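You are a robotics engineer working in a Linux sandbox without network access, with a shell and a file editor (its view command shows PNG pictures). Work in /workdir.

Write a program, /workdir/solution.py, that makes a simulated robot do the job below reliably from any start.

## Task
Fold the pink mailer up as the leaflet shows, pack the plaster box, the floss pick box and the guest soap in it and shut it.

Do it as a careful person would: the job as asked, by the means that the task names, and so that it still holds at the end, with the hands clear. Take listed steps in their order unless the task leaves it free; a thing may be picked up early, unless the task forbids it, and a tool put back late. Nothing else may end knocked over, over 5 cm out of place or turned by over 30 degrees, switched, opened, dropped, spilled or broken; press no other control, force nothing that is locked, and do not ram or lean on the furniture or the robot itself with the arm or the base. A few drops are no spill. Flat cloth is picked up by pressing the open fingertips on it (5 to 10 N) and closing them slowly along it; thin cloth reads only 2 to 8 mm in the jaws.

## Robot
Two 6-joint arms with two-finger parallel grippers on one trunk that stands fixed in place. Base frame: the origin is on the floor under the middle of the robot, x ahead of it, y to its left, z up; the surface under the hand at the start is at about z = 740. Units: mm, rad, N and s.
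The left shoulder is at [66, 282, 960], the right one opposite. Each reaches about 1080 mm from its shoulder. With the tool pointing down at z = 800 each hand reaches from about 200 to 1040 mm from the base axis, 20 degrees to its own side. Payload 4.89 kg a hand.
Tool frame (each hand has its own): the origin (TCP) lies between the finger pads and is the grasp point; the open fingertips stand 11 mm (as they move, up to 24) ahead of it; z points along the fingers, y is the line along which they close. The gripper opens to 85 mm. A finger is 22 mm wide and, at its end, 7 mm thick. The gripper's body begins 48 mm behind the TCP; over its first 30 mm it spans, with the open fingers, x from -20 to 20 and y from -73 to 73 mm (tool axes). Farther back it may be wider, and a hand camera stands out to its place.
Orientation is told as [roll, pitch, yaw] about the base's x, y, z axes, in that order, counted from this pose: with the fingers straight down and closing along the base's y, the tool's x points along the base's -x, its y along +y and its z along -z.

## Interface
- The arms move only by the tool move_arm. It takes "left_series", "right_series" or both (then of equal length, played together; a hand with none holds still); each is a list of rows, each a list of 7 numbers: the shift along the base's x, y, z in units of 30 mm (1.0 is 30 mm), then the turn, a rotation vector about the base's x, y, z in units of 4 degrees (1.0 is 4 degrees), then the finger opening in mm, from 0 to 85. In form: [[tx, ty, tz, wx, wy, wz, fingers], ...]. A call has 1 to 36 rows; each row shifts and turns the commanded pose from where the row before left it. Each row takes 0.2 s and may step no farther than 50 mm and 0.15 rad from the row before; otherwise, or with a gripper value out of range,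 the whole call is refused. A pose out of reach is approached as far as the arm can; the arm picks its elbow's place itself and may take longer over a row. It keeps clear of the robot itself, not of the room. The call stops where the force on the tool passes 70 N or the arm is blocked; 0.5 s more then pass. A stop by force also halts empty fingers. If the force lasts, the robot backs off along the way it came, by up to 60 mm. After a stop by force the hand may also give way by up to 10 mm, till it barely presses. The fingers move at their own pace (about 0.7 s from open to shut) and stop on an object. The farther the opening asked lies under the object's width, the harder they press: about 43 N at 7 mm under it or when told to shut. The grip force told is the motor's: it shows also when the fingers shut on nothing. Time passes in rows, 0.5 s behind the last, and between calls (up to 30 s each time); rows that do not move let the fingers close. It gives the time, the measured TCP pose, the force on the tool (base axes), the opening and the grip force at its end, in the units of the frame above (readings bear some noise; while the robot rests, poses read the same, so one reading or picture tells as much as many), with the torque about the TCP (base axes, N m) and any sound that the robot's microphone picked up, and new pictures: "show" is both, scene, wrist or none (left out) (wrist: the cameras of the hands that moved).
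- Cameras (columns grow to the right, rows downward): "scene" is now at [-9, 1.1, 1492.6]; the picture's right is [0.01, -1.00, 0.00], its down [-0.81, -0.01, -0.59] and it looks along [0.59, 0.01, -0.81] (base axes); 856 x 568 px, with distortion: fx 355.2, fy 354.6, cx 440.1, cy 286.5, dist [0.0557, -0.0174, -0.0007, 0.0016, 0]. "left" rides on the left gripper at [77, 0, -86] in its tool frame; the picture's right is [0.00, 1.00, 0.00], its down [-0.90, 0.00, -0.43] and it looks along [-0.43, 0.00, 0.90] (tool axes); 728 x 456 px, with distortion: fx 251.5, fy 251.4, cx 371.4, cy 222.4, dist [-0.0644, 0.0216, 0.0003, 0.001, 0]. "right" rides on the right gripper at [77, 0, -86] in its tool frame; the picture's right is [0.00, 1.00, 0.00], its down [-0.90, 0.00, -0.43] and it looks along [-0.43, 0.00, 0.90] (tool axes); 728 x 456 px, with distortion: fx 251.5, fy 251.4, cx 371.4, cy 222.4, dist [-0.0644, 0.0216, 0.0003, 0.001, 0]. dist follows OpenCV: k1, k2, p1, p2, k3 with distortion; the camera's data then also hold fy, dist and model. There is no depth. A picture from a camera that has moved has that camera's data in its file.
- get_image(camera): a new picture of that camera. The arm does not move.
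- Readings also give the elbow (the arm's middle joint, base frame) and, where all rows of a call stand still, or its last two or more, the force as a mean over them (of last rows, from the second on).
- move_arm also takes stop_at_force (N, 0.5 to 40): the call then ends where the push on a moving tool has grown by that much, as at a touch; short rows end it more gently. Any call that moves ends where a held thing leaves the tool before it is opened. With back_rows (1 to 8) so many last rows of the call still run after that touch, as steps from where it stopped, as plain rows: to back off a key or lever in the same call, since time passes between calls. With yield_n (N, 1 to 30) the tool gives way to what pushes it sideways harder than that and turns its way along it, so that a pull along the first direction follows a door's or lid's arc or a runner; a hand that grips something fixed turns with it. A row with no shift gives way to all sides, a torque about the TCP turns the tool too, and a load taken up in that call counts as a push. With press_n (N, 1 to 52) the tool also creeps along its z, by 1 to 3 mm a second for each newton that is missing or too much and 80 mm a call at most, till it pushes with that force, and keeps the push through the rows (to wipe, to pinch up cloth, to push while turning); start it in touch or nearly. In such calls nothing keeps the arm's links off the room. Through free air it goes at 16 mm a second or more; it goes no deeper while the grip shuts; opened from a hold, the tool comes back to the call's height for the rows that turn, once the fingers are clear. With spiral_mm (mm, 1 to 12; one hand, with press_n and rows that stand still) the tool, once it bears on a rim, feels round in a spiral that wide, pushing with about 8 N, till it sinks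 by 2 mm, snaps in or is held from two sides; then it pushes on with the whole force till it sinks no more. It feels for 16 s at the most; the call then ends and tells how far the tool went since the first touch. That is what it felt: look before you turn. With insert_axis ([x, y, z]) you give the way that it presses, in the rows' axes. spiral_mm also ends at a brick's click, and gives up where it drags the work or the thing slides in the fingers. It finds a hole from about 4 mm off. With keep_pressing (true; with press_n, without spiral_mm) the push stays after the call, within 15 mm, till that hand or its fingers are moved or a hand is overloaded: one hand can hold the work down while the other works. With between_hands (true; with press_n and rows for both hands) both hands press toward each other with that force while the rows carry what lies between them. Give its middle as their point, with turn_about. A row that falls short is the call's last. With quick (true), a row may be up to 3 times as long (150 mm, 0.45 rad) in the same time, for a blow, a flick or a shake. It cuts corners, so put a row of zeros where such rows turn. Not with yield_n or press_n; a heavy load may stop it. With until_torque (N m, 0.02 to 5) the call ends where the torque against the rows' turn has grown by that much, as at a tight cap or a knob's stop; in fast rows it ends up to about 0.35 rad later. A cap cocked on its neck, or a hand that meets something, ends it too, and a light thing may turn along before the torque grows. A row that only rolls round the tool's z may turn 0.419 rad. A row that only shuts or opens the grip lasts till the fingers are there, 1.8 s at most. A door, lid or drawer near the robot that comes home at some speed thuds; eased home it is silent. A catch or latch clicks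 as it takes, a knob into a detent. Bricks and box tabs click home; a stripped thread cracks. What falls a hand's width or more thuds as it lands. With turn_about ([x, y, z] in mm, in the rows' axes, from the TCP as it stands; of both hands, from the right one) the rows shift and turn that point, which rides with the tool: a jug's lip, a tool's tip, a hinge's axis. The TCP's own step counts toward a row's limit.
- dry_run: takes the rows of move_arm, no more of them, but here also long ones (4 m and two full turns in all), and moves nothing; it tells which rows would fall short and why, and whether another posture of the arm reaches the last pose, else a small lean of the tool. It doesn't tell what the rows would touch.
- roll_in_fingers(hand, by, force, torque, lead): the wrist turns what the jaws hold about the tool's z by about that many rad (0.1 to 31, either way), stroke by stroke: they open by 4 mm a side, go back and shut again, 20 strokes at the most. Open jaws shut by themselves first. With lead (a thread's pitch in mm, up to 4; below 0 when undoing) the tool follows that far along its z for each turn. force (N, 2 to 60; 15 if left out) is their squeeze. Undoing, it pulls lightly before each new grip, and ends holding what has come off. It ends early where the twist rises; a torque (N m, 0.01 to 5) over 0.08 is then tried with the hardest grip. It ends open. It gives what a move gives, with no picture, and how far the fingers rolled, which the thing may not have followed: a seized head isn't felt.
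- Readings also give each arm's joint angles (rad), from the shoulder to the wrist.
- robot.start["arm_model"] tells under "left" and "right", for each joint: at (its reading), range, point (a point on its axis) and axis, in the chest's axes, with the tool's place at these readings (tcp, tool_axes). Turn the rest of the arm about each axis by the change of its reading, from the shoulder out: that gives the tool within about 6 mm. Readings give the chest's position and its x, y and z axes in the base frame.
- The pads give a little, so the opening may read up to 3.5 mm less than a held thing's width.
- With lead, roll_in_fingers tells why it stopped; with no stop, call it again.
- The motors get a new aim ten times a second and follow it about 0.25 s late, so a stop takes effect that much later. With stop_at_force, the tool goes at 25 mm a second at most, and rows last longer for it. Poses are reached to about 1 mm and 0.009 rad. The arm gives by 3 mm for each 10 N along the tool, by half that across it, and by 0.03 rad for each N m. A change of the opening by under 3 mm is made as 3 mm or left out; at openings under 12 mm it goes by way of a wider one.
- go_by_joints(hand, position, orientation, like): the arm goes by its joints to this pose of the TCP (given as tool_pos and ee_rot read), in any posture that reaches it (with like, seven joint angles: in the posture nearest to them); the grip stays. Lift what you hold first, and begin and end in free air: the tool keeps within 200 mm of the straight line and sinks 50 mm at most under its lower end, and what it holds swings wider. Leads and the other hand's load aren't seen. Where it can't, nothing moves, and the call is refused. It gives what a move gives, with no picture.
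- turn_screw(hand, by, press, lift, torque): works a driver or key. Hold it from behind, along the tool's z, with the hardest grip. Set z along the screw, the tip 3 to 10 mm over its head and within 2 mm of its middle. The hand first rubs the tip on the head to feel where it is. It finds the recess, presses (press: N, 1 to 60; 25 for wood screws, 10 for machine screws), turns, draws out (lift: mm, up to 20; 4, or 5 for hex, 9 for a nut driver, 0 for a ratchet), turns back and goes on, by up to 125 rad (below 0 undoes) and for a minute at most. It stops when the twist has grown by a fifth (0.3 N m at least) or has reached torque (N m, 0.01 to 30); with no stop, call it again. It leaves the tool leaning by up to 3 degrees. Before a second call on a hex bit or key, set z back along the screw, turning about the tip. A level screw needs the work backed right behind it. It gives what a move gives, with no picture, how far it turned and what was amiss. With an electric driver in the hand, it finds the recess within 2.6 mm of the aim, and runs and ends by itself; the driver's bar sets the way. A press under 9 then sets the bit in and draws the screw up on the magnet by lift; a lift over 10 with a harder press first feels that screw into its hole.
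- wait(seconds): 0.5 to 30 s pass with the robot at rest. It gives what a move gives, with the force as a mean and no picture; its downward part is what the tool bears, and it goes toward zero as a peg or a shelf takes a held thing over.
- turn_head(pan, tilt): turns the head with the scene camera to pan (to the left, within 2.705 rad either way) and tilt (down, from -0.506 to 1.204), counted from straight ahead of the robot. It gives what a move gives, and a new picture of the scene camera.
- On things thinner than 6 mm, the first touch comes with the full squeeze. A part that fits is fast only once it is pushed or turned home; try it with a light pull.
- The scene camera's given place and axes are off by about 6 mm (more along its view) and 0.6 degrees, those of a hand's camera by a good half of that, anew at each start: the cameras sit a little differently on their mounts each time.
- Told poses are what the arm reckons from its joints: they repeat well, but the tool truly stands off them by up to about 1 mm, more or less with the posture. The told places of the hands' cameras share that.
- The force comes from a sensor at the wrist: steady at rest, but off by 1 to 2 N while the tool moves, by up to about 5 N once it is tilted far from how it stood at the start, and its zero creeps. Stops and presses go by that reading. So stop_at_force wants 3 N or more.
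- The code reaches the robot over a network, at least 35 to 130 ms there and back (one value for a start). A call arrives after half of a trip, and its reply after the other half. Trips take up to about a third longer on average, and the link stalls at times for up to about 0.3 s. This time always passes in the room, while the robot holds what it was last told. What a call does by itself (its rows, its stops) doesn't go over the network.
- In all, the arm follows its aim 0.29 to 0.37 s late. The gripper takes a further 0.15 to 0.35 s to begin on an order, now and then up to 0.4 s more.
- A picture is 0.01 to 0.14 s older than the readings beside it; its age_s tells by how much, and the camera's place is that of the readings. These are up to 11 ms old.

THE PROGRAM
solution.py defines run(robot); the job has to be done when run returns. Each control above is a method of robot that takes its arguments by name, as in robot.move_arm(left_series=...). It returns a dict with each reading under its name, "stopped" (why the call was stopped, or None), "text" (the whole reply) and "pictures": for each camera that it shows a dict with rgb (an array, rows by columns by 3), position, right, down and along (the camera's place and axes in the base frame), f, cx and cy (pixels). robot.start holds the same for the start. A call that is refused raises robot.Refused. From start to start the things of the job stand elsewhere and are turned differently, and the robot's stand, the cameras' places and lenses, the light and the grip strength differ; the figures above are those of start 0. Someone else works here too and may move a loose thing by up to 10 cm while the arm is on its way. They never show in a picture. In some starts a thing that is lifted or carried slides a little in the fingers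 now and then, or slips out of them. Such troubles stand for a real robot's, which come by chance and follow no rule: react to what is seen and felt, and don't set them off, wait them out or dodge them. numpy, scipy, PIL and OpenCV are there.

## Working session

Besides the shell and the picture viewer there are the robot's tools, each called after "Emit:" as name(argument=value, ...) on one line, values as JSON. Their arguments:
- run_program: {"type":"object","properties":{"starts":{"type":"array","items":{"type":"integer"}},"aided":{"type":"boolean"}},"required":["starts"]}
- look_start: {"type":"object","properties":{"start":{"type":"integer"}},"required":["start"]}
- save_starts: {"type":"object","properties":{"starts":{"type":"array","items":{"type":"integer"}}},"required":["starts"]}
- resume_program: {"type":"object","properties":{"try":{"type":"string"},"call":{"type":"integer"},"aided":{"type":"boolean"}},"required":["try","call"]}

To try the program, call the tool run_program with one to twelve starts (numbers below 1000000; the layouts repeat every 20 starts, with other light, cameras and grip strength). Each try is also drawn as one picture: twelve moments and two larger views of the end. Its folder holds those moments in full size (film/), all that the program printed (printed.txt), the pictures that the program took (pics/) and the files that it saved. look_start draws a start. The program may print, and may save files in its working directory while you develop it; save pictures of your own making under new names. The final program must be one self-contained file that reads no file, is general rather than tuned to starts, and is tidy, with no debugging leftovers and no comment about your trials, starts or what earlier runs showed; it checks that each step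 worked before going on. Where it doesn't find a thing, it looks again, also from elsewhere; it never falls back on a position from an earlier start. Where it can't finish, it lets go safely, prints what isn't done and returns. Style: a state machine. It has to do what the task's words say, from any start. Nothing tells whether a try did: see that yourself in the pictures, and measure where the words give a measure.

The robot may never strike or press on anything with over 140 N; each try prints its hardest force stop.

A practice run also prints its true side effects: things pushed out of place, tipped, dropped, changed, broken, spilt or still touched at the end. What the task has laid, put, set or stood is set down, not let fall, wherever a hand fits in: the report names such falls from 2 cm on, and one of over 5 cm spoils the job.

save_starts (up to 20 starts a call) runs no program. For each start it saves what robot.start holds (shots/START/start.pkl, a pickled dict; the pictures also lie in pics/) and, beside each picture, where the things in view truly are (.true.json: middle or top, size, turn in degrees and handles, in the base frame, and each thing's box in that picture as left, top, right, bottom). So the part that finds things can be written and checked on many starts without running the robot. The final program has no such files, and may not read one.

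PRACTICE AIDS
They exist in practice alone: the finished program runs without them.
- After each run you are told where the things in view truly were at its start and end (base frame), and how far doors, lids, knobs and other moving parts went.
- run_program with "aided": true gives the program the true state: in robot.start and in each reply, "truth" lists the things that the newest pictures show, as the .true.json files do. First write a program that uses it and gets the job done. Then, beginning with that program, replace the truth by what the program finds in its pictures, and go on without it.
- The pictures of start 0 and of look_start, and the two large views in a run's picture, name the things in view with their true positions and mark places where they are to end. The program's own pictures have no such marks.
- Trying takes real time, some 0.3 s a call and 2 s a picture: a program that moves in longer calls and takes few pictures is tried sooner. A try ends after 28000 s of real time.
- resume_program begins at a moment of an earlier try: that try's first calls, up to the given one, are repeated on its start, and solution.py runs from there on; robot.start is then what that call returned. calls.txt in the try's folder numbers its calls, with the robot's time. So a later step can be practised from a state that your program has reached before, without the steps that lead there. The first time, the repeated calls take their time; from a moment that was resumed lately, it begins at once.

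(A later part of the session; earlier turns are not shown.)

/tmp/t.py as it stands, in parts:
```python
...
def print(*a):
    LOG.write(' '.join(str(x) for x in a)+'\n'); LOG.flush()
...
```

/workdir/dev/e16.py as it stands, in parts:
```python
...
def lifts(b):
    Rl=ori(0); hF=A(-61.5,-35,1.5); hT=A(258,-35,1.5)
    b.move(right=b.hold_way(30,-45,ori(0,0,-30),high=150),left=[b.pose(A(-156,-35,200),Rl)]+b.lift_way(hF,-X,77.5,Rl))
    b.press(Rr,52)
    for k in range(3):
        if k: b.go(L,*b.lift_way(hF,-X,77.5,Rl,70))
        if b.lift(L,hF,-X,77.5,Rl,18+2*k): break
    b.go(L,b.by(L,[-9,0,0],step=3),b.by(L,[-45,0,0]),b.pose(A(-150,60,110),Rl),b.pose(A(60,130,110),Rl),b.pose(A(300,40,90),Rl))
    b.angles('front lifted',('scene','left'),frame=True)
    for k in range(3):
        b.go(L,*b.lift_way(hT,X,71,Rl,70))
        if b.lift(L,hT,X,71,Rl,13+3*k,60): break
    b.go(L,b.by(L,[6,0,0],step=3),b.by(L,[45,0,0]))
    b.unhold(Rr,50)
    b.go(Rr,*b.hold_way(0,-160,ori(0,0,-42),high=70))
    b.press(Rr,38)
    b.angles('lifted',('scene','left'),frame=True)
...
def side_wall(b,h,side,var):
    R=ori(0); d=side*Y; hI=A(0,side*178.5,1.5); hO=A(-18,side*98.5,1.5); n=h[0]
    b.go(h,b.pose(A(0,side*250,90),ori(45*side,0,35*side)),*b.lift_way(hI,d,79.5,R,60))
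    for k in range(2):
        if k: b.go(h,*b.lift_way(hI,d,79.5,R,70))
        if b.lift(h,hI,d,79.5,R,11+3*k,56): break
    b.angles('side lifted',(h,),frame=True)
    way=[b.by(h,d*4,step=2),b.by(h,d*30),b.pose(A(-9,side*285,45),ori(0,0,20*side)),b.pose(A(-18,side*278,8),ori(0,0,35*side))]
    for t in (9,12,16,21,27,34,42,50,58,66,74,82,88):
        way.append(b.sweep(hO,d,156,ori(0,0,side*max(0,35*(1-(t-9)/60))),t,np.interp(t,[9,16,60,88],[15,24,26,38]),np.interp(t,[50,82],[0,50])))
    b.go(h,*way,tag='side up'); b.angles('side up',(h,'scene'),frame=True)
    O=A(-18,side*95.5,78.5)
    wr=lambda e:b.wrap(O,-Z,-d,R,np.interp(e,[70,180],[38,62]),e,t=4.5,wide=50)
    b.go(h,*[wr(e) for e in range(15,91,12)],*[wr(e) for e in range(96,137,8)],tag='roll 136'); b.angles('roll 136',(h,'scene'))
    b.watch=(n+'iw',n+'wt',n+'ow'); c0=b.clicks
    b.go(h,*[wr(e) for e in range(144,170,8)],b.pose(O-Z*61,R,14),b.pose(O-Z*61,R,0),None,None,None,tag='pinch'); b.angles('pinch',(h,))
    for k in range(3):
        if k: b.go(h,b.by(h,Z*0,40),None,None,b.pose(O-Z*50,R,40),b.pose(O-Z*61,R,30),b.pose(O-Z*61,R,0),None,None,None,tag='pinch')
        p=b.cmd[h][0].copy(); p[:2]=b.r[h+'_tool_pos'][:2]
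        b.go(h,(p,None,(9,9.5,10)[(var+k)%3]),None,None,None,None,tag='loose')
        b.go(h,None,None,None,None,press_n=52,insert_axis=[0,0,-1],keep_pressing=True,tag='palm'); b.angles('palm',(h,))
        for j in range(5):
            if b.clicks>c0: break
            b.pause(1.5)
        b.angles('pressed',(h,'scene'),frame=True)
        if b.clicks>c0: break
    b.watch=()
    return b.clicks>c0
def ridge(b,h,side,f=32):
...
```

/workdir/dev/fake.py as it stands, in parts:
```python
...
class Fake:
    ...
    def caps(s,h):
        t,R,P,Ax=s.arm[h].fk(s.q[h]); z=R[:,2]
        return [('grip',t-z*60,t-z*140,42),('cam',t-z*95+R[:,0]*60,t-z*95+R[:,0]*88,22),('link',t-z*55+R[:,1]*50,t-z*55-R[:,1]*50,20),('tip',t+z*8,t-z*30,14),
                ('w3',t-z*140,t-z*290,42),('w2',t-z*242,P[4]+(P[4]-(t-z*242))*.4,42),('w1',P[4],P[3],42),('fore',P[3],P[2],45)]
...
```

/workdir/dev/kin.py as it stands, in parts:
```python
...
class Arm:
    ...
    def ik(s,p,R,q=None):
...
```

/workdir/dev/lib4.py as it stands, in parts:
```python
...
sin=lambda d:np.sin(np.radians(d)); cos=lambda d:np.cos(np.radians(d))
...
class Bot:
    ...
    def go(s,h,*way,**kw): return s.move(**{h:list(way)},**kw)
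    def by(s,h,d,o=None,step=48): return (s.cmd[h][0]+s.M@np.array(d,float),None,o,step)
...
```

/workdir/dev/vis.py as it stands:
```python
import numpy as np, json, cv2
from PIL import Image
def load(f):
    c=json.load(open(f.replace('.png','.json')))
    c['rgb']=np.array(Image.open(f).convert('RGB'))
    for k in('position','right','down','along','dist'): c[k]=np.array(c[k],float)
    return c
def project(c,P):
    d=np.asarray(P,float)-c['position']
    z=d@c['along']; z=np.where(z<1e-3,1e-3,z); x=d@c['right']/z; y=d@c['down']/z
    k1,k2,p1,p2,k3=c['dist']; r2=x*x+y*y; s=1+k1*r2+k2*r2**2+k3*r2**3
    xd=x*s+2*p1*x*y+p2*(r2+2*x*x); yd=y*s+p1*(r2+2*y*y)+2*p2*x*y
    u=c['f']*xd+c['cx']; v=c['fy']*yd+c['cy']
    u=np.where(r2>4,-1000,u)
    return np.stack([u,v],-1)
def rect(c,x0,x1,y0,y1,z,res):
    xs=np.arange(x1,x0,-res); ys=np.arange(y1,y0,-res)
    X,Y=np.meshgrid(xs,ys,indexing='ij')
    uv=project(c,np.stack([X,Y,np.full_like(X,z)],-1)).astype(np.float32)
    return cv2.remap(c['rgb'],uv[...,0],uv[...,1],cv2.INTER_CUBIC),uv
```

View /tmp/lay.png

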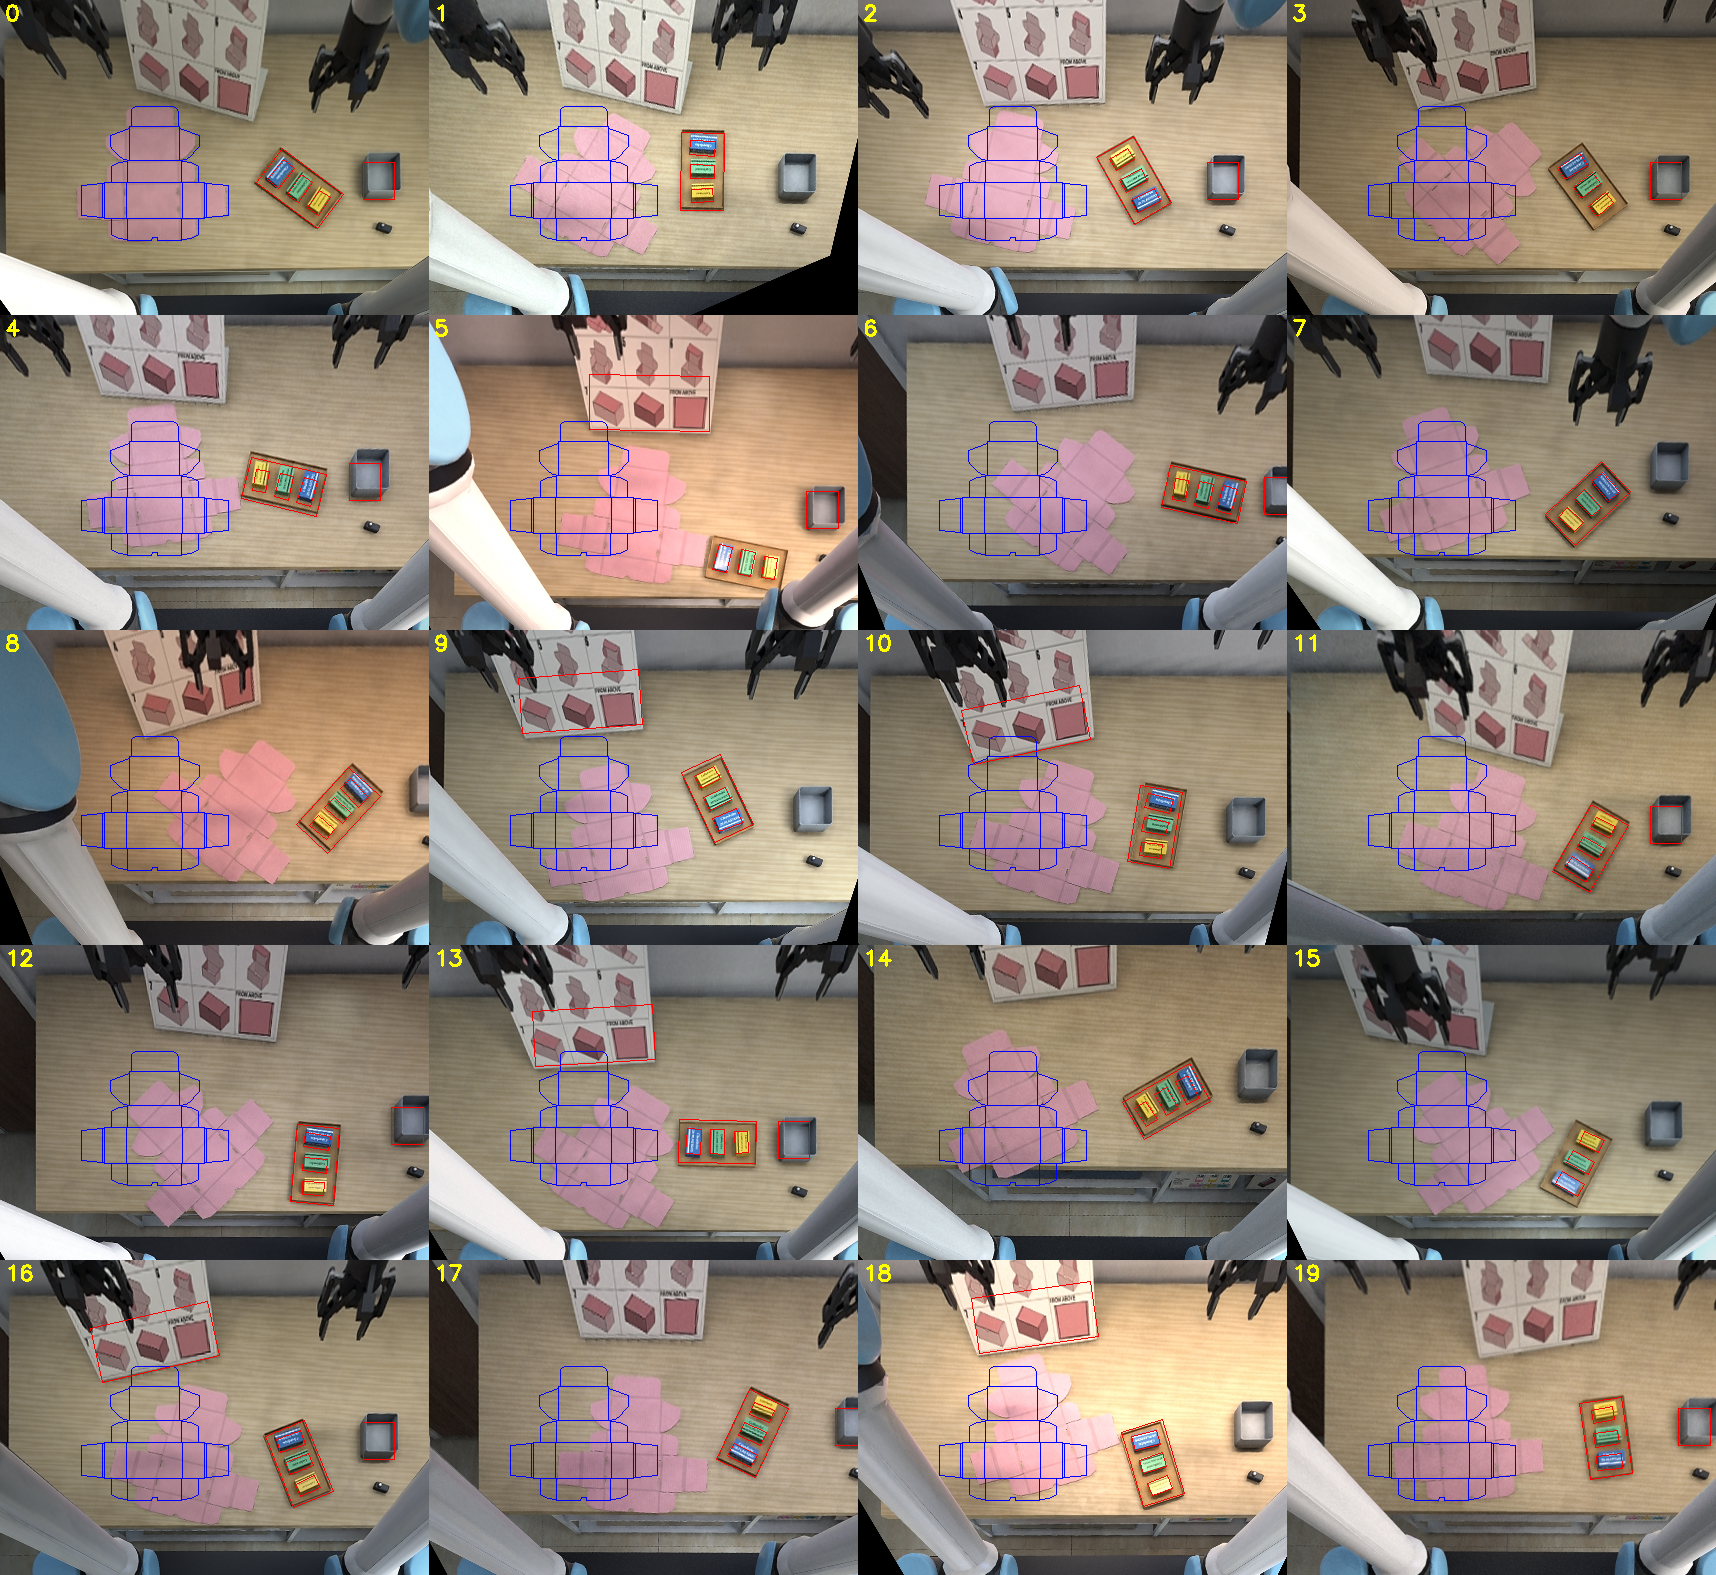

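```bash
cd /workdir && cat dev/kin.py dev/fake.py; sed -n 1,60p dev/clear.py; python3 -c "
import json,pickle
T=json.load(open('/workdir/shots/10/pics/000_scene.true.json'))['things']
for t in T:
    if 'now' not in t or 'front wall' in t['name']: print(t)
for s in range(20):
    r=pickle.load(open(f'/workdir/shots/{s}/start.pkl','rb')); print(s,r['left_tool_pos'],r['right_tool_pos'],r['chest position'],r['head pan, tilt'],[round(x) for x in r['pictures']['scene']['position']])
print(r.keys()); print({k:(v if k!='rgb' else v.shape) for k,v in r['pictures']['left'].items()}); print(r['arm_model']['left'])
"
```

```text
import numpy as np, pickle
from scipy.spatial.transform import Rotation as Rot
R0=np.diag([-1.,1,-1])
class Arm:
    def __init__(s,start,h):
        m=start['arm_model'][h]; s.keep=[0,1,3,4,5,6]
        c=np.array([0,0,960.])
        s.at=np.array(m['at'])[s.keep]; s.rng=np.array(m['range'])[s.keep]
        s.pt=np.array(m['point'])[s.keep]+c; s.ax=np.array(m['axis'])[s.keep]
        s.tcp=np.array(m['tcp'])+c; s.R=np.array(m['tool_axes']).T
    def fk(s,q):
        R=np.eye(3); t=np.zeros(3); P=[];Ax=[]
        for i in range(6):
            p=R@s.pt[i]+t; a=R@s.ax[i]; P.append(p); Ax.append(a)
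            Ri=Rot.from_rotvec(a/np.linalg.norm(a)*(q[i]-s.at[i])).as_matrix()
            R=Ri@R; t=Ri@(t-p)+p
        return R@s.tcp+t,R@s.R,np.array(P),np.array(Ax)
    def ik(s,p,R,q=None):
        q=s.at.copy() if q is None else q.copy()
        for it in range(100):
            t,Rq,P,Ax=s.fk(q)
            e=np.r_[(p-t)/300,Rot.from_matrix(R@Rq.T).as_rotvec()]
            if np.linalg.norm(e)<1e-4: return q,True
            J=np.r_[np.cross(Ax,t-P).T/300,Ax.T]
            dq=J.T@np.linalg.solve(J@J.T+1e-4*np.eye(6),e)
            q+=dq*min(1,0.3/np.abs(dq).max())
        return q,False
if __name__=='__main__':
    np.set_printoptions(precision=2,suppress=True)
    st=pickle.load(open('/workdir/shots/0/start.pkl','rb'))
    L=Arm(st,'left')
    print(L.rng)
    print(L.ik(np.array([349.5,341.1,779.3]),R0))
    print(L.ik(np.array([322,371.5,791.]),R0))
    print(L.ik(np.array([317,371.5,770.]),R0))
    Rl=Rot.from_rotvec([0,-np.radians(20),0]).as_matrix()@R0
    for p in ([506-160,286,754],[506-100,286,800],[506-28,286,777],[506-21,297,854]):
        q,ok=L.ik(np.array(p,float)-Rl[:,2]*24,Rl); print(p,q,ok,L.fk(q)[2][3:].round().tolist())
"""offline reach check: python3 dev/fake.py solution.py start"""
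import sys,pickle,json,os,numpy as np
sys.path.insert(0,'/workdir/dev')
from kin import Arm,R0
from scipy.spatial.transform import Rotation as Rot
def segd(p,q,r,s):
    t=np.linspace(0,1,9)[:,None]; a=p+(q-p)*t; b=r+(s-r)*t
    return np.linalg.norm(a[:,None]-b[None],axis=2).min()
class Fake:
    class Refused(Exception): pass
    def __init__(s,n):
        s.start=pickle.load(open('/workdir/shots/%d/start.pkl'%(n%20),'rb'))
        s.truth=json.load(open('/workdir/shots/%d/pics/000_scene.true.json'%(n%20)))['things']
        s.start['truth']=s.truth
        s.arm={h:Arm(s.start,h) for h in('left','right')}; s.q={h:s.arm[h].at.copy() for h in s.arm}
        s.p={h:np.array(s.start[h+'_tool_pos'],float) for h in s.arm}; s.R={h:Rot.from_euler('xyz',s.start[h+'_ee_rot']).as_matrix()@R0 for h in s.arm}
        s.o={h:85. for h in s.arm}; s.t=0; s.n=0; s.F={h:np.zeros(3) for h in s.arm}; s.trace=[]
    def reply(s,stopped=None):
        s.n+=1
        r={'stopped':stopped,'text':'','clock':s.t,'truth':s.truth,'pictures':{}}
        for h in s.arm:
            r[h+'_tool_pos']=s.p[h].copy(); r[h+'_ee_rot']=Rot.from_matrix(s.R[h]@R0.T).as_euler('xyz'); r[h+'_opening']=s.o[h]; r[h+'_force']=s.F[h]; r[h+'_finger_force']=0
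        return r
    def get_image(s,camera): s.t+=.1; return s.reply()
    def wait(s,seconds): s.t+=seconds; return s.reply()
    def caps(s,h):
        t,R,P,Ax=s.arm[h].fk(s.q[h]); z=R[:,2]
        return [('grip',t-z*60,t-z*140,42),('cam',t-z*95+R[:,0]*60,t-z*95+R[:,0]*88,22),('link',t-z*55+R[:,1]*50,t-z*55-R[:,1]*50,20),('tip',t+z*8,t-z*30,14),
                ('w3',t-z*140,t-z*290,42),('w2',t-z*242,P[4]+(P[4]-(t-z*242))*.4,42),('w1',P[4],P[3],42),('fore',P[3],P[2],45)]
    def move_arm(s,left_series=None,right_series=None,stop_at_force=None,quick=False,**k):
        ser={h:v for h,v in(('left',left_series),('right',right_series)) if v}
        n=len(next(iter(ser.values()))); assert n<=36; bad=set()
        if stop_at_force: n=min(n,max(1,n//2))
        for i in range(n):
            for h,v in ser.items():
                r=np.array(v[i]); m=3 if quick else 1
                assert np.linalg.norm(r[:3])*30<=50*m and np.radians(np.linalg.norm(r[3:6])*4)<=.15*m and 0<=r[6]<=85,r
                s.p[h]=s.p[h]+r[:3]*30; s.R[h]=Rot.from_rotvec(np.radians(r[3:6]*4)).as_matrix()@s.R[h]; s.o[h]=r[6]
                if np.linalg.norm(r[:2])>1e-6: s.F[h]=-np.r_[r[:2],0]/np.linalg.norm(r[:2])*10
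                a=s.arm[h]; q,ok=a.ik(s.p[h],s.R[h],s.q[h])
                if not ok: bad.add(h+' unreachable')
                if np.abs(q-s.q[h]).max()>.45*m: bad.add(h+' jump')
                s.q[h]=q
                for j in range(6):
                    if not a.rng[j,0]+.08<q[j]<a.rng[j,1]-.1: bad.add('%s joint%d'%(h,j))
                if abs(np.sin(q[4]))<.25: bad.add(h+' singular')
                for nm,p,e,rad in s.caps(h):
                    if nm not in('tip',) and min(p[2],e[2])-rad*(.8 if nm in('grip','link') else 1)<744: bad.add('%s %s low'%(h,nm))
            for a in s.caps('left'):
                for b in s.caps('right'):
                    if segd(a[1],a[2],b[1],b[2])<a[3]+b[3]+12: bad.add('near %s-%s'%(a[0],b[0]))
            s.trace.append({h:(s.p[h].copy(),s.R[h].copy(),s.o[h],s.q[h].copy()) for h in s.arm})
        s.t+=n*.2+.65
        if bad: print('call',s.n+1,sorted(bad),{h:(s.p[h].round().tolist(),s.q[h].round(2).tolist()) for h in ser})
        return s.reply('as was asked' if stop_at_force else None)
if __name__=='__main__':
    src=open(sys.argv[1]).read(); n=int(sys.argv[2]); os.makedirs('/tmp/f_start%d'%n,exist_ok=True); os.chdir('/tmp/f_start%d'%n)
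    g={}; exec(compile(src,'solution','exec'),g); f=Fake(n); g['run'](f); print('calls',f.n,'time',round(f.t))
import numpy as np,cv2
from model import *
def tipz(o): return 11+np.sqrt(57.5**2-(37-(85-o)/2)**2)-44
def box(x,y,z,st=5):
    g=np.stack(np.meshgrid(*[np.linspace(a,b,int((b-a)/st)+2) for a,b in(x,y,z)],indexing='ij'),-1).reshape(-1,3); return g
def cloud(o):
    t=tipz(o); P={}
    k=[]
    for s in np.arange(28,100,5):
        y=np.interp(s,[0,38,51,87,100],[7+o/2,14+o/2,32+o*.35,61+o*.14,50]); x=11 if s<38 else 19.5
        k+=[(a,b*y*c,t-s) for a in(-x,0,x) for b in(-1,1) for c in (1,.85)]
    P['link']=np.array(k)
    a=np.radians(np.arange(0,360,15))
    P['body']=np.array([(r*np.cos(q),r*np.sin(q),z) for z in np.arange(-48,-280,-6) for q in a for r in[20 if z>-60 else 37.5 if z>-140 else 42]])
    P['cam']=box((40,105),(-25,25),(-125,-70),7)
    return P
def clear(p,R,o,ang):
    T=frames(ang); out=[]
    for nm,P in cloud(o).items():
        W=p+P@R.T; out.append((W[:,2].min(),nm,'table'))
        for k,(Rk,tk) in T.items():
            q=(W-tk)@Rk; near=np.abs(q[:,2]-1.5)<25
            if not near.any(): continue
            poly=np.array(PANELS[k][3],np.float32); q=q[near]
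            e=np.roll(poly,-1,0)-poly; d=q[:,None,:2]-poly
            tt=np.clip((d*e).sum(2)/np.maximum((e*e).sum(1),1e-9),0,1); dist=np.linalg.norm(d-tt[...,None]*e,axis=2).min(1)
            y=q[:,None,1]; cr=((poly[:,1]>y)!=(poly[:,1]+e[:,1]>y))&(q[:,None,0]<poly[:,0]+(y-poly[:,1])*e[:,0]/np.where(e[:,1]==0,1e-9,e[:,1]))
            dist[cr.sum(1)%2==1]=0
            out.append((np.hypot(dist,q[:,2]-1.5).min()-1.5,nm,k))
    out.sort(); return [(round(float(d)),a,b) for d,a,b in out[:3] if d<14]
{'name': 'pink mailer', 'centre': [407.0, 208.0, 741.0], 'size': [196.0, 123.0, 3.0], 'yaw': -107.0, 'tilt': 0, 'foot_top_z': [740.0, 743.0], 'box': [337, 242, 451, 327]}
{'name': 'plaster box', 'centre': [595.0, -202.0, 752.0], 'size': [90.0, 50.0, 17.0], 'yaw': 77.0, 'tilt': 0, 'foot_top_z': [744.0, 761.0], 'box': [579, 223, 629, 258]}
{'name': 'pink mailer inside', 'top': [411.0, 207.0, 743.0], 'size': [152.0, 96.0], 'yaw': -107.0}
{'name': 'floss pick box', 'centre': [513.0, -188.0, 752.0], 'size': [85.0, 48.0, 17.0], 'yaw': 80.0, 'tilt': 0, 'foot_top_z': [744.0, 761.0], 'box': [571, 253, 621, 288]}
{'name': 'guest soap', 'centre': [431.0, -174.0, 753.0], 'size': [75.0, 46.0, 18.0], 'yaw': 83.0, 'tilt': 0, 'foot_top_z': [744.0, 762.0], 'box': [565, 286, 610, 321]}
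{'name': 'order tray', 'centre': [513.0, -188.0, 746.0], 'size': [150.0, 270.0, 12.0], 'yaw': 80.0, 'tilt': 0, 'foot_top_z': [740.0, 752.0], 'box': [541, 213, 644, 342]}
{'name': 'mailer leaflet', 'centre': [868.0, 263.0, 873.0], 'size': [420.0, 193.0, 265.0], 'yaw': -78.0, 'tilt': 0, 'foot_top_z': [740.0, 1005.0], 'box': [316, 6, 516, 156]}
0 [546.3, 305.6, 1068.5] [566.6, -224.8, 981.3] [0.1, 0.1, 959.9] [0.014, 0.935] [-9, 1, 1493]
1 [562.6, 391.2, 1012.6] [608.6, -137.4, 1028.0] [0.0, -0.0, 959.9] [0.391, 0.848] [-10, 31, 1500]
2 [529.9, 458.2, 1002.1] [583.5, -163.2, 990.6] [0.0, -0.0, 959.9] [0.126, 0.929] [-9, 10, 1493]
3 [620.2, 277.7, 996.4] [709.5, -339.3, 1038.0] [0.0, 0.1, 960.0] [0.002, 0.944] [-10, 0, 1492]
4 [627.7, 424.7, 1016.2] [666.2, -254.9, 1000.8] [-0.0, -0.1, 959.9] [0.131, 0.913] [-8, 10, 1494]
5 [672.5, 169.1, 1022.7] [665.6, -442.4, 1030.9] [-0.0, -0.1, 960.0] [-0.049, 1.084] [-19, -3, 1482]
6 [611.8, 106.7, 1070.9] [598.9, -343.9, 974.6] [-0.0, -0.0, 960.1] [-0.223, 0.974] [-13, -16, 1490]
7 [654.0, 393.3, 1004.6] [539.7, -149.3, 1016.2] [-0.1, -0.1, 960.1] [0.072, 0.948] [-10, 6, 1492]
8 [647.8, 50.7, 1000.8] [569.0, -448.2, 1048.2] [-0.1, -0.1, 960.2] [-0.218, 0.963] [-13, -16, 1491]
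9 [674.9, 376.4, 1004.7] [565.8, -199.3, 1070.2] [-0.1, -0.1, 960.0] [0.187, 0.972] [-13, 14, 1490]
10 [565.6, 267.3, 1042.8] [695.5, -274.5, 1037.0] [-0.0, -0.1, 960.1] [0.204, 1.033] [-17, 14, 1485]
11 [529.8, 183.3, 1042.0] [644.1, -315.1, 972.8] [-0.1, 0.0, 960.1] [0.178, 1.061] [-18, 12, 1484]
12 [531.7, 176.6, 1078.8] [608.2, -371.1, 1058.0] [0.1, 0.1, 960.1] [0.019, 1.037] [-16, 1, 1485]
13 [636.5, 314.3, 1017.9] [678.5, -289.7, 1005.2] [0.0, -0.0, 960.0] [0.026, 1.028] [-15, 2, 1486]
14 [625.2, 288.9, 1055.3] [651.2, -230.5, 1079.0] [-0.1, -0.1, 959.9] [0.105, 0.918] [-8, 8, 1494]
15 [554.0, 220.8, 1020.7] [653.7, -241.7, 1027.4] [-0.1, -0.0, 959.9] [-0.113, 1.018] [-15, -8, 1487]
16 [610.3, 296.5, 1021.9] [655.2, -246.7, 973.5] [-0.1, -0.1, 960.2] [0.073, 0.993] [-13, 5, 1488]
17 [636.6, 215.2, 1071.7] [553.5, -366.9, 1037.1] [0.0, -0.1, 960.0] [-0.133, 0.941] [-10, -10, 1492]
18 [736.8, 310.1, 975.4] [653.0, -292.5, 1020.1] [-0.0, 0.1, 959.7] [0.028, 0.976] [-12, 2, 1490]
19 [663.1, 315.1, 1038.9] [669.2, -369.2, 1014.5] [0.2, -0.0, 960.1] [0.138, 0.983] [-13, 10, 1489]
dict_keys(['stopped', 'text', 'clock', 'left_tool_pos', 'left_ee_rot', 'left_force', 'left_wrist_torque', 'left_opening', 'left_finger_force', 'left_joint angles', 'left_elbow', 'right_tool_pos', 'right_ee_rot', 'right_force', 'right_wrist_torque', 'right_opening', 'right_finger_force', 'right_joint angles', 'right_elbow', 'chest position', 'chest axes', 'head pan, tilt', 'pictures', 'arm_model'])
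{'position': array([ 586.7,  315. , 1125.8]), 'right': array([-1.1e-03,  1.0e+00,  1.0e-04]), 'down': array([9.032e-01, 9.000e-04, 4.292e-01]), 'along': array([ 4.292e-01,  6.000e-04, -9.032e-01]), 'f': 251.5, 'cx': 371.4, 'cy': 222.4, 'fy': 251.4, 'dist': array([-0.0644,  0.0216,  0.0003,  0.001 ,  0.    ]), 'model': 'radial', 'age_s': 0.022, 'rgb': (456, 728, 3)}
{'at': [-0.04782, 0.27559, 0.0, 1.52158, 1.79682, 1.5708, -0.04695], 'range': [[-2.96706, 2.96706], [-1.65806, 1.95477], [0.0, 0.0], [0.03491, 2.86234], [-1.15192, 4.76475], [-2.96706, 2.96706], [-3.05433, 3.05433]], 'point': [[60.0, 420.0, 0.0], [66.6, 282.2, 0.0], [66.6, 282.2, 0.0], [175.9, 418.5, 409.0], [557.4, 436.8, 321.0], [563.5, 309.9, 321.0], [663.4, 314.7, 221.0]], 'axis': [[0.0, 0.0, -1.0], [-0.0478, 0.9989, 0.0], [0.0, 0.0, 0.0], [-0.0478, 0.9989, 0.0], [0.0478, -0.9989, 0.0], [0.9989, 0.0478, -0.0003], [0.0003, 0.0001, 1.0]], 'slides': [False, False, False, False, False, False, False], 'tcp': [663.3, 314.7, 78.9], 'tool_axes': [[-1.0, -0.0009, 0.0003], [-0.0009, 1.0, -0.0001], [-0.0003, -0.0001, -1.0]]}
```

```bash
cd /workdir && cat > /tmp/reach.py <<'E'
import sys,os,io,contextlib,numpy as np
sys.path.insert(0,'/workdir/dev')
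import fake
from kin import Arm
src=open('/workdir/dev/lib4.py').read()+open('/workdir/dev/e16.py').read().replace('return b.clicks>c0','return True').replace('for j in range(5)','for j in range(0)').replace('    for k in range(3):\n        if k: b.go(h,b.by(h,Z*0,40)','    for k in range(1):\n        if k: b.go(h,b.by(h,Z*0,40)')
os.makedirs('/tmp/f_start0',exist_ok=True); os.chdir('/tmp/f_start0')
f=fake.Fake(0); g={}; exec(compile(src,'s','exec'),g)
calls=[]
om=f.move_arm
def mv(**k):
    n0=len(f.trace); r=om(**k); calls.append((f.n,n0,len(f.trace),[h for h in('left','right') if k.get(h+'_series')])); return r
f.move_arm=mv
with contextlib.redirect_stdout(io.StringIO()): g['run'](f)
C=np.array([506,311,740.])
# key poses: every 2nd row
key=[(n,h,f.trace[i][h]) for n,a,b,hs in calls for h in hs for i in list(range(a,b,3))+[b-1] if n>1]
print(len(key))
# leaflet clearance: foot u needed
for n,a,b,hs in calls:
    for h in hs:
        worst=-1e9
        for i in range(a,b):
            f.q[h]=f.trace[i][h][3]
            for nm,p,e,rad in f.caps(h):
                for t in np.linspace(0,1,6):
                    P=p+(e-p)*t-C; r=rad+8
                    # distance to leaflet face: line from (D,0) to (D+150,265)
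                    for D in range(500,100,-5):
                        A=np.array([D,0.]);B=np.array([D+150,265.]);q=P[[0,2]]
                        s=np.clip((q-A)@(B-A)/((B-A)@(B-A)),0,1)
                        if np.linalg.norm(q-A-s*(B-A))<r: 
                            if D>worst: worst=D; who=(nm,P.round())
                            break
        if worst>200: print(n,h,worst,who)
for y in (200,230,260,290,310,340,370):
    row=''
    for x in (430,450,470,490,510,530,550,570,590):
        d=np.array([x-506,y-311,0.]); bad={}
        for n,h,(p,R,o,q0) in key:
            a=f.arm[h]; q,ok=a.ik(p+d,R,q0)
            if not ok: bad.setdefault(h[0]+'U',n)
            elif q[2]>2.76: bad.setdefault(h[0]+'E',n)
            elif q[2]<0.25: bad.setdefault(h[0]+'X',n)
            elif abs(np.sin(q[4]))<.22: bad.setdefault(h[0]+'S',n)
        row+='%-16s'%(','.join('%s%d'%kv for kv in bad.items()) or 'ok')
    print(y,row,flush=True)
E
time python3 /tmp/reach.py; cat /tmp/f_start0/log.txt | cut -c1-40 | grep -v '^ *#' | awk '{printf "%s %s %s; ",$1,$2,$3}'
```

```text
400
6 left 265 ('tip', array([300.,  40., 106.]))
9 left 360 ('tip', array([346., -35.,  19.]))
10 left 360 ('tip', array([346., -35.,  19.]))
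11 left 360 ('tip', array([346., -35.,  16.]))
12 left 350 ('tip', array([337., -35.,  20.]))
13 left 325 ('tip', array([348., -35.,  77.]))
19 left 355 ('tip', array([345., -60.,  22.]))
21 left 245 ('w2', array([359.,   0., 300.]))
25 left 210 ('w3', array([311.,   0., 276.]))
44 left 265 ('w3', array([353., 254., 252.]))
47 left 265 ('w3', array([353., 264., 252.]))
200 ok              ok              ok              ok              ok              ok              lU21            lU21            lX13,lU19       
230 lE154           ok              ok              ok              ok              ok              ok              lU21            lU21,lX21       
260 lE154           lE154           ok              ok              ok              ok              ok              lU21            lU21,rX111      
290 lE3             lE154           lE154           ok              ok              ok              rX111           lU21,rU111      lU21,rU111      
310 lE3             lE3             lE154           ok              ok              rX111           rU111,rX111     lX21,rU111,rX111lU21,rU111      
340 lE3             lE3             lE3             rU111,lE154     rU111,rX111     rU111,rX111     rU111           lX21,rU111      lU21,rU111      
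370 lE3,rX111       lE3,rU111       lE3,rU111       rX111,rU111,lE154rU111           rU111,rX117     rU111           lX21,rU111      lU21,rU111      
5 arc 20/0.5; 12 arc 15/0.5; 22 back 2; 28 front over; 40 ear l; 44 repush l; 50 ear l; 57 arc 20/0.5; 59 side up; 62 roll 136; 65 pinch l; 67 loose l; 68 palm l; 72 hold l; 77 ear r; 81 ear r; 88 arc 20/0.5; 90 side up; 93 roll 136; 96 pinch r; 98 loose r; 99 palm r; 108 ridge l; 111 flap 94; 114 flap over; 120 wing 79; 123 wing in; 131 ridge r; 136 wing 79; 139 wing in; 145 straddle l; 148 lid 48; 151 lid 63; 154 lid 89; 157 home l; 
real	1m13.268s
user	1m12.899s
sys	0m0.130s
```

```bash
cd /workdir && cat > /tmp/col.py <<'E'
import sys,json,numpy as np,cv2
sys.path.insert(0,'/workdir/dev')
from vis import *; from model import *
tiles=[]
for s in range(20):
    T={t['name']:t for t in json.load(open(f'/workdir/shots/{s}/pics/000_scene.true.json'))['things']}
    m=T['pink mailer']; a=np.radians(m['yaw']+90); M=np.array([[np.cos(a),-np.sin(a),0],[np.sin(a),np.cos(a),0],[0,0,1]]); C=np.array([*m['centre'][:2],740])
    out='%2d '%s
    for cam in('scene','left'):
        c=load(f'/workdir/shots/{s}/pics/000_{cam}.png'); im=cv2.GaussianBlur(c['rgb'].astype(np.float32),(0,0),1)+4; Lg=np.log(im)
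        def samp(P):
            uv=project(c,C+np.array(P)@M.T).round().astype(int); h,w=im.shape[:2]; ok=(uv[:,0]>=0)&(uv[:,0]<w)&(uv[:,1]>=0)&(uv[:,1]<h); return Lg[uv[ok,1],uv[ok,0]]
        pk=samp([(u,v,3) for u in range(-120,310,10) for v in range(-70,71,10)])
        tb=samp([(u,sv*v,0) for u in range(75,300,10) for v in range(170,250,10) for sv in(1,-1)])
        for L in(pk,tb):
            L=L[L[:,0]>np.log(70)]
            if len(L)<10: out+=' none'; continue
            A_=L[:,0]+L[:,2]-2*L[:,1]; B_=L[:,1]-L[:,2]
            out+=' | a%5.2f %5.2f %5.2f b%5.2f V%3d'%(*np.percentile(A_,[5,50,95]),np.median(B_),np.exp(np.median(L[:,1])))
    print(out)
    tiles.append(cv2.resize(c['rgb'],None,fx=.55,fy=.55,interpolation=cv2.INTER_AREA))
Image.fromarray(np.vstack([np.hstack(tiles[i*4:i*4+4]) for i in range(5)])).save('/tmp/l.png')
E
python3 /tmp/col.py
```

```text
 0  | a 0.29  0.30  0.31 b-0.03 V141 | a-0.18 -0.17 -0.15 b 0.26 V134 | a 0.29  0.30  0.32 b-0.02 V167 | a-0.18 -0.16 -0.10 b 0.26 V163
 1  | a 0.28  0.30  0.32 b-0.06 V194 | a-0.14 -0.12 -0.10 b 0.19 V200 | a 0.32  0.34  0.36 b-0.04 V165 | a-0.09 -0.08 -0.06 b 0.20 V171
 2  | a 0.33  0.34  0.36 b-0.08 V184 | a-0.09 -0.08 -0.07 b 0.17 V190 | a 0.31  0.33  0.35 b-0.06 V174 | a-0.10 -0.09 -0.08 b 0.19 V182
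 3  | a 0.32  0.33  0.35 b-0.01 V138 | a-0.15 -0.13 -0.10 b 0.26 V143 | a 0.29  0.30  0.33 b-0.01 V133 | a-0.18 -0.15 -0.13 b 0.26 V139
 4  | a 0.35  0.36  0.38 b-0.11 V167 | a-0.08 -0.06  0.07 b 0.15 V170 | a 0.33  0.34  0.35 b-0.11 V182 | a-0.09 -0.08 -0.07 b 0.14 V185
 5  | a 0.36  0.41  0.43 b-0.02 V172 | a-0.04 -0.03 -0.02 b 0.24 V182 | a 0.37  0.38  0.39 b-0.09 V168 | a-0.08 -0.06 -0.05 b 0.17 V176
 6  | a 0.38  0.39  0.40 b-0.12 V154 | a-0.07 -0.05 -0.04 b 0.14 V157 | a 0.38  0.40  0.41 b-0.15 V154 | a-0.06 -0.05 -0.03 b 0.11 V155
 7  | a 0.33  0.35  0.38 b-0.09 V141 | a-0.14 -0.11 -0.09 b 0.19 V138 | a 0.33  0.35  0.37 b-0.05 V136 | a-0.15 -0.11 -0.09 b 0.23 V134
 8  | a 0.38  0.39  0.41 b 0.01 V150 | a-0.12 -0.06 -0.05 b 0.30 V156 | a 0.35  0.37  0.40 b 0.00 V140 | a-0.13 -0.09 -0.05 b 0.28 V143
 9  | a 0.34  0.35  0.36 b-0.10 V159 | a-0.12 -0.09 -0.08 b 0.16 V163 | a 0.38  0.39  0.40 b-0.07 V166 | a-0.08 -0.05 -0.03 b 0.18 V174
10  | a 0.35  0.37  0.38 b-0.09 V145 | a-0.11 -0.09 -0.08 b 0.18 V155 | a 0.36  0.37  0.38 b-0.10 V138 | a-0.10 -0.08 -0.07 b 0.17 V145
11  | a 0.31  0.33  0.35 b-0.06 V156 | a-0.13 -0.11 -0.09 b 0.21 V166 | a 0.35  0.36  0.38 b-0.07 V162 | a-0.11 -0.09 -0.08 b 0.19 V169
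12  | a 0.37  0.38  0.40 b-0.11 V151 | a-0.09 -0.07 -0.05 b 0.16 V144 | a 0.36  0.38  0.39 b-0.11 V153 | a-0.11 -0.08 -0.06 b 0.16 V147
13  | a 0.35  0.36  0.37 b-0.10 V149 | a-0.12 -0.09  0.01 b 0.16 V151 | a 0.34  0.35  0.37 b-0.10 V162 | a-0.12 -0.08 -0.01 b 0.15 V159
14  | a 0.33  0.34  0.36 b-0.06 V143 | a-0.14 -0.12  0.06 b 0.22 V143 | a 0.34  0.35  0.37 b-0.07 V156 | a-0.13 -0.11 -0.09 b 0.21 V158
15  | a 0.31  0.33  0.35 b-0.10 V144 | a-0.14 -0.12 -0.10 b 0.17 V138 | a 0.30  0.32  0.33 b-0.06 V162 | a-0.16 -0.13 -0.11 b 0.21 V155
16  | a 0.33  0.34  0.36 b-0.08 V142 | a-0.11 -0.10 -0.08 b 0.17 V162 | a 0.33  0.34  0.35 b-0.11 V172 | a-0.10 -0.09 -0.07 b 0.13 V182
17  | a 0.38  0.40  0.42 b-0.11 V150 | a-0.07 -0.05 -0.03 b 0.14 V160 | a 0.37  0.38  0.41 b-0.16 V130 | a-0.09 -0.06 -0.04 b 0.09 V137
18  | a 0.14  0.24  0.36 b-0.01 V205 | a-0.18 -0.09 -0.07 b 0.25 V212 | a 0.25  0.33  0.35 b 0.02 V177 | a-0.12 -0.10 -0.08 b 0.27 V186
19  | a 0.35  0.37  0.39 b-0.06 V152 | a-0.11 -0.09 -0.07 b 0.22 V154 | a 0.33  0.34  0.35 b-0.09 V157 | a-0.14 -0.12 -0.10 b 0.19 V157
```

View /tmp/l.png

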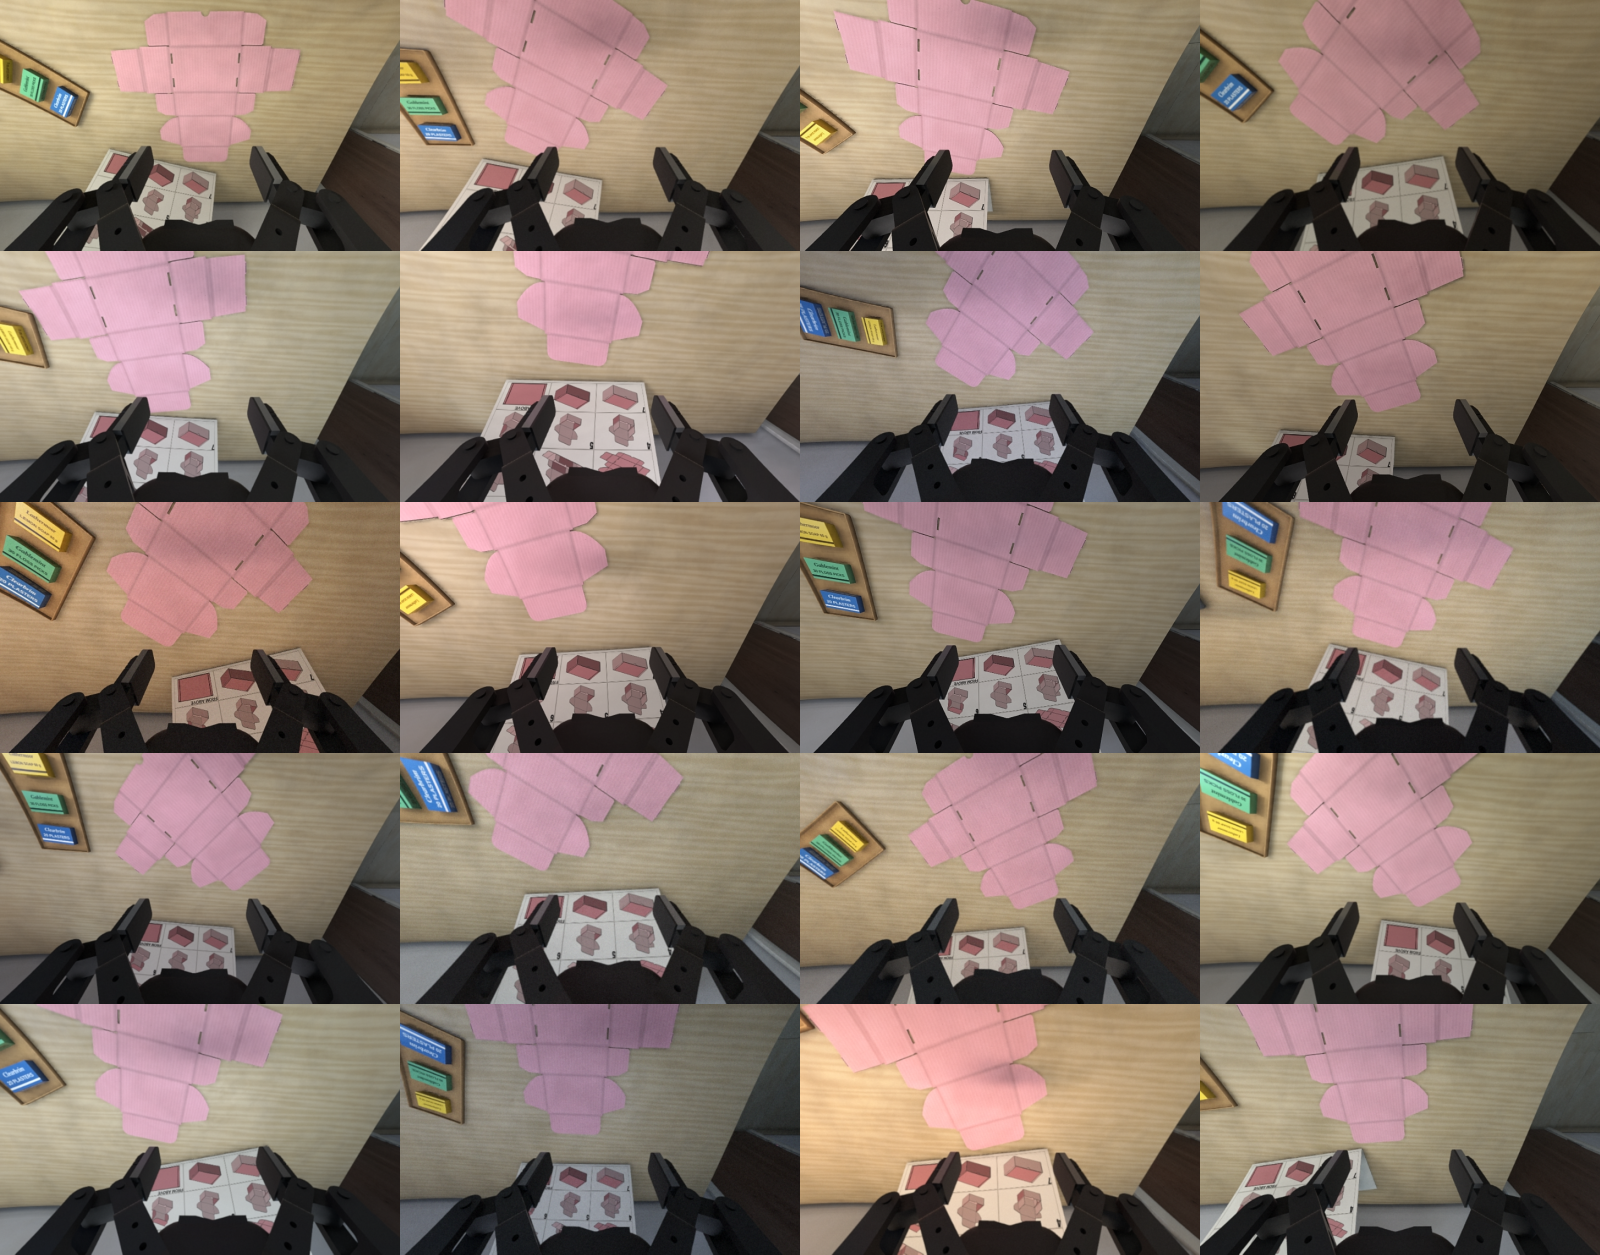

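```bash
mkdir -p /workdir/src && cd /workdir && cat > /tmp/cls.py <<'E'
import sys,glob,numpy as np,cv2
sys.path.insert(0,'/workdir/dev')
from vis import *
tiles=[]
fs=sorted(glob.glob('/workdir/runs/016_start420/pics/*.png'))
print([f.split('/')[-1][:-4] for f in fs])
pick=[fs[i] for i in np.linspace(3,len(fs)-1,12).astype(int)]
for f in pick:
    c=load(f); im=cv2.GaussianBlur(c['rgb'].astype(np.float32),(0,0),.7)+4; L=np.log(im)
    a=L[...,0]+L[...,2]-2*L[...,1]; b=L[...,1]-L[...,2]; V=im[...,1]
    ok=(V>70)&(a<.1)&(b>.08); a0,b0,V0=np.median(a[ok]),np.median(b[ok]),np.median(V[ok])
    pink=(a>a0+.22)&(V>.12*V0); tab=(a<a0+.15)&(b>b0-.1)&(V>.3*V0)
    o=np.zeros_like(c['rgb']); o[pink]=(255,80,200); o[tab]=(90,160,60)
    t=np.hstack([cv2.resize(x,(420,270),interpolation=cv2.INTER_AREA) for x in(c['rgb'],o)]); cv2.putText(t,f.split('/')[-1],(5,15),0,.5,(255,255,0)); tiles.append(t)
Image.fromarray(np.vstack([np.hstack(tiles[i*2:i*2+2]) for i in range(6)])).save('/tmp/l.png')
E
python3 /tmp/cls.py
```

```text
['000_left', '000_right', '000_scene', '013_scene', '014_left', '027_scene', '028_left', '031_scene', '037_scene', '040_scene', '041_left', '045_scene', '050_scene', '051_right', '054_scene', '055_right', '058_left', '060_left', '063_left', '064_scene', '066_left', '067_scene', '069_left', '072_left', '081_left', '083_left', '084_scene', '086_left', '087_scene', '089_left', '092_left', '093_left', '094_scene', '099_right', '100_scene', '102_right', '104_right', '107_right', '109_right', '118_right', '121_right', '122_scene', '124_right', '125_scene', '127_right', '130_right', '137_right', '138_scene', '142_right', '143_right', '144_scene', '147_right', '148_scene', '151_right', '152_scene', '154_right', '155_scene', '158_right', '159_scene', '161_right', '162_scene',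 '164_right', '165_scene', '167_right', '168_scene', '170_right', '171_scene', '179_left', '180_scene', '182_left', '183_scene', '185_left', '186_scene', '188_left', '189_scene', '191_left', '192_scene', '194_left', '195_scene', '197_left', '198_scene', '200_left', '201_scene', '203_left', '204_scene', '206_left', '207_scene', '211_left', '212_scene']
```

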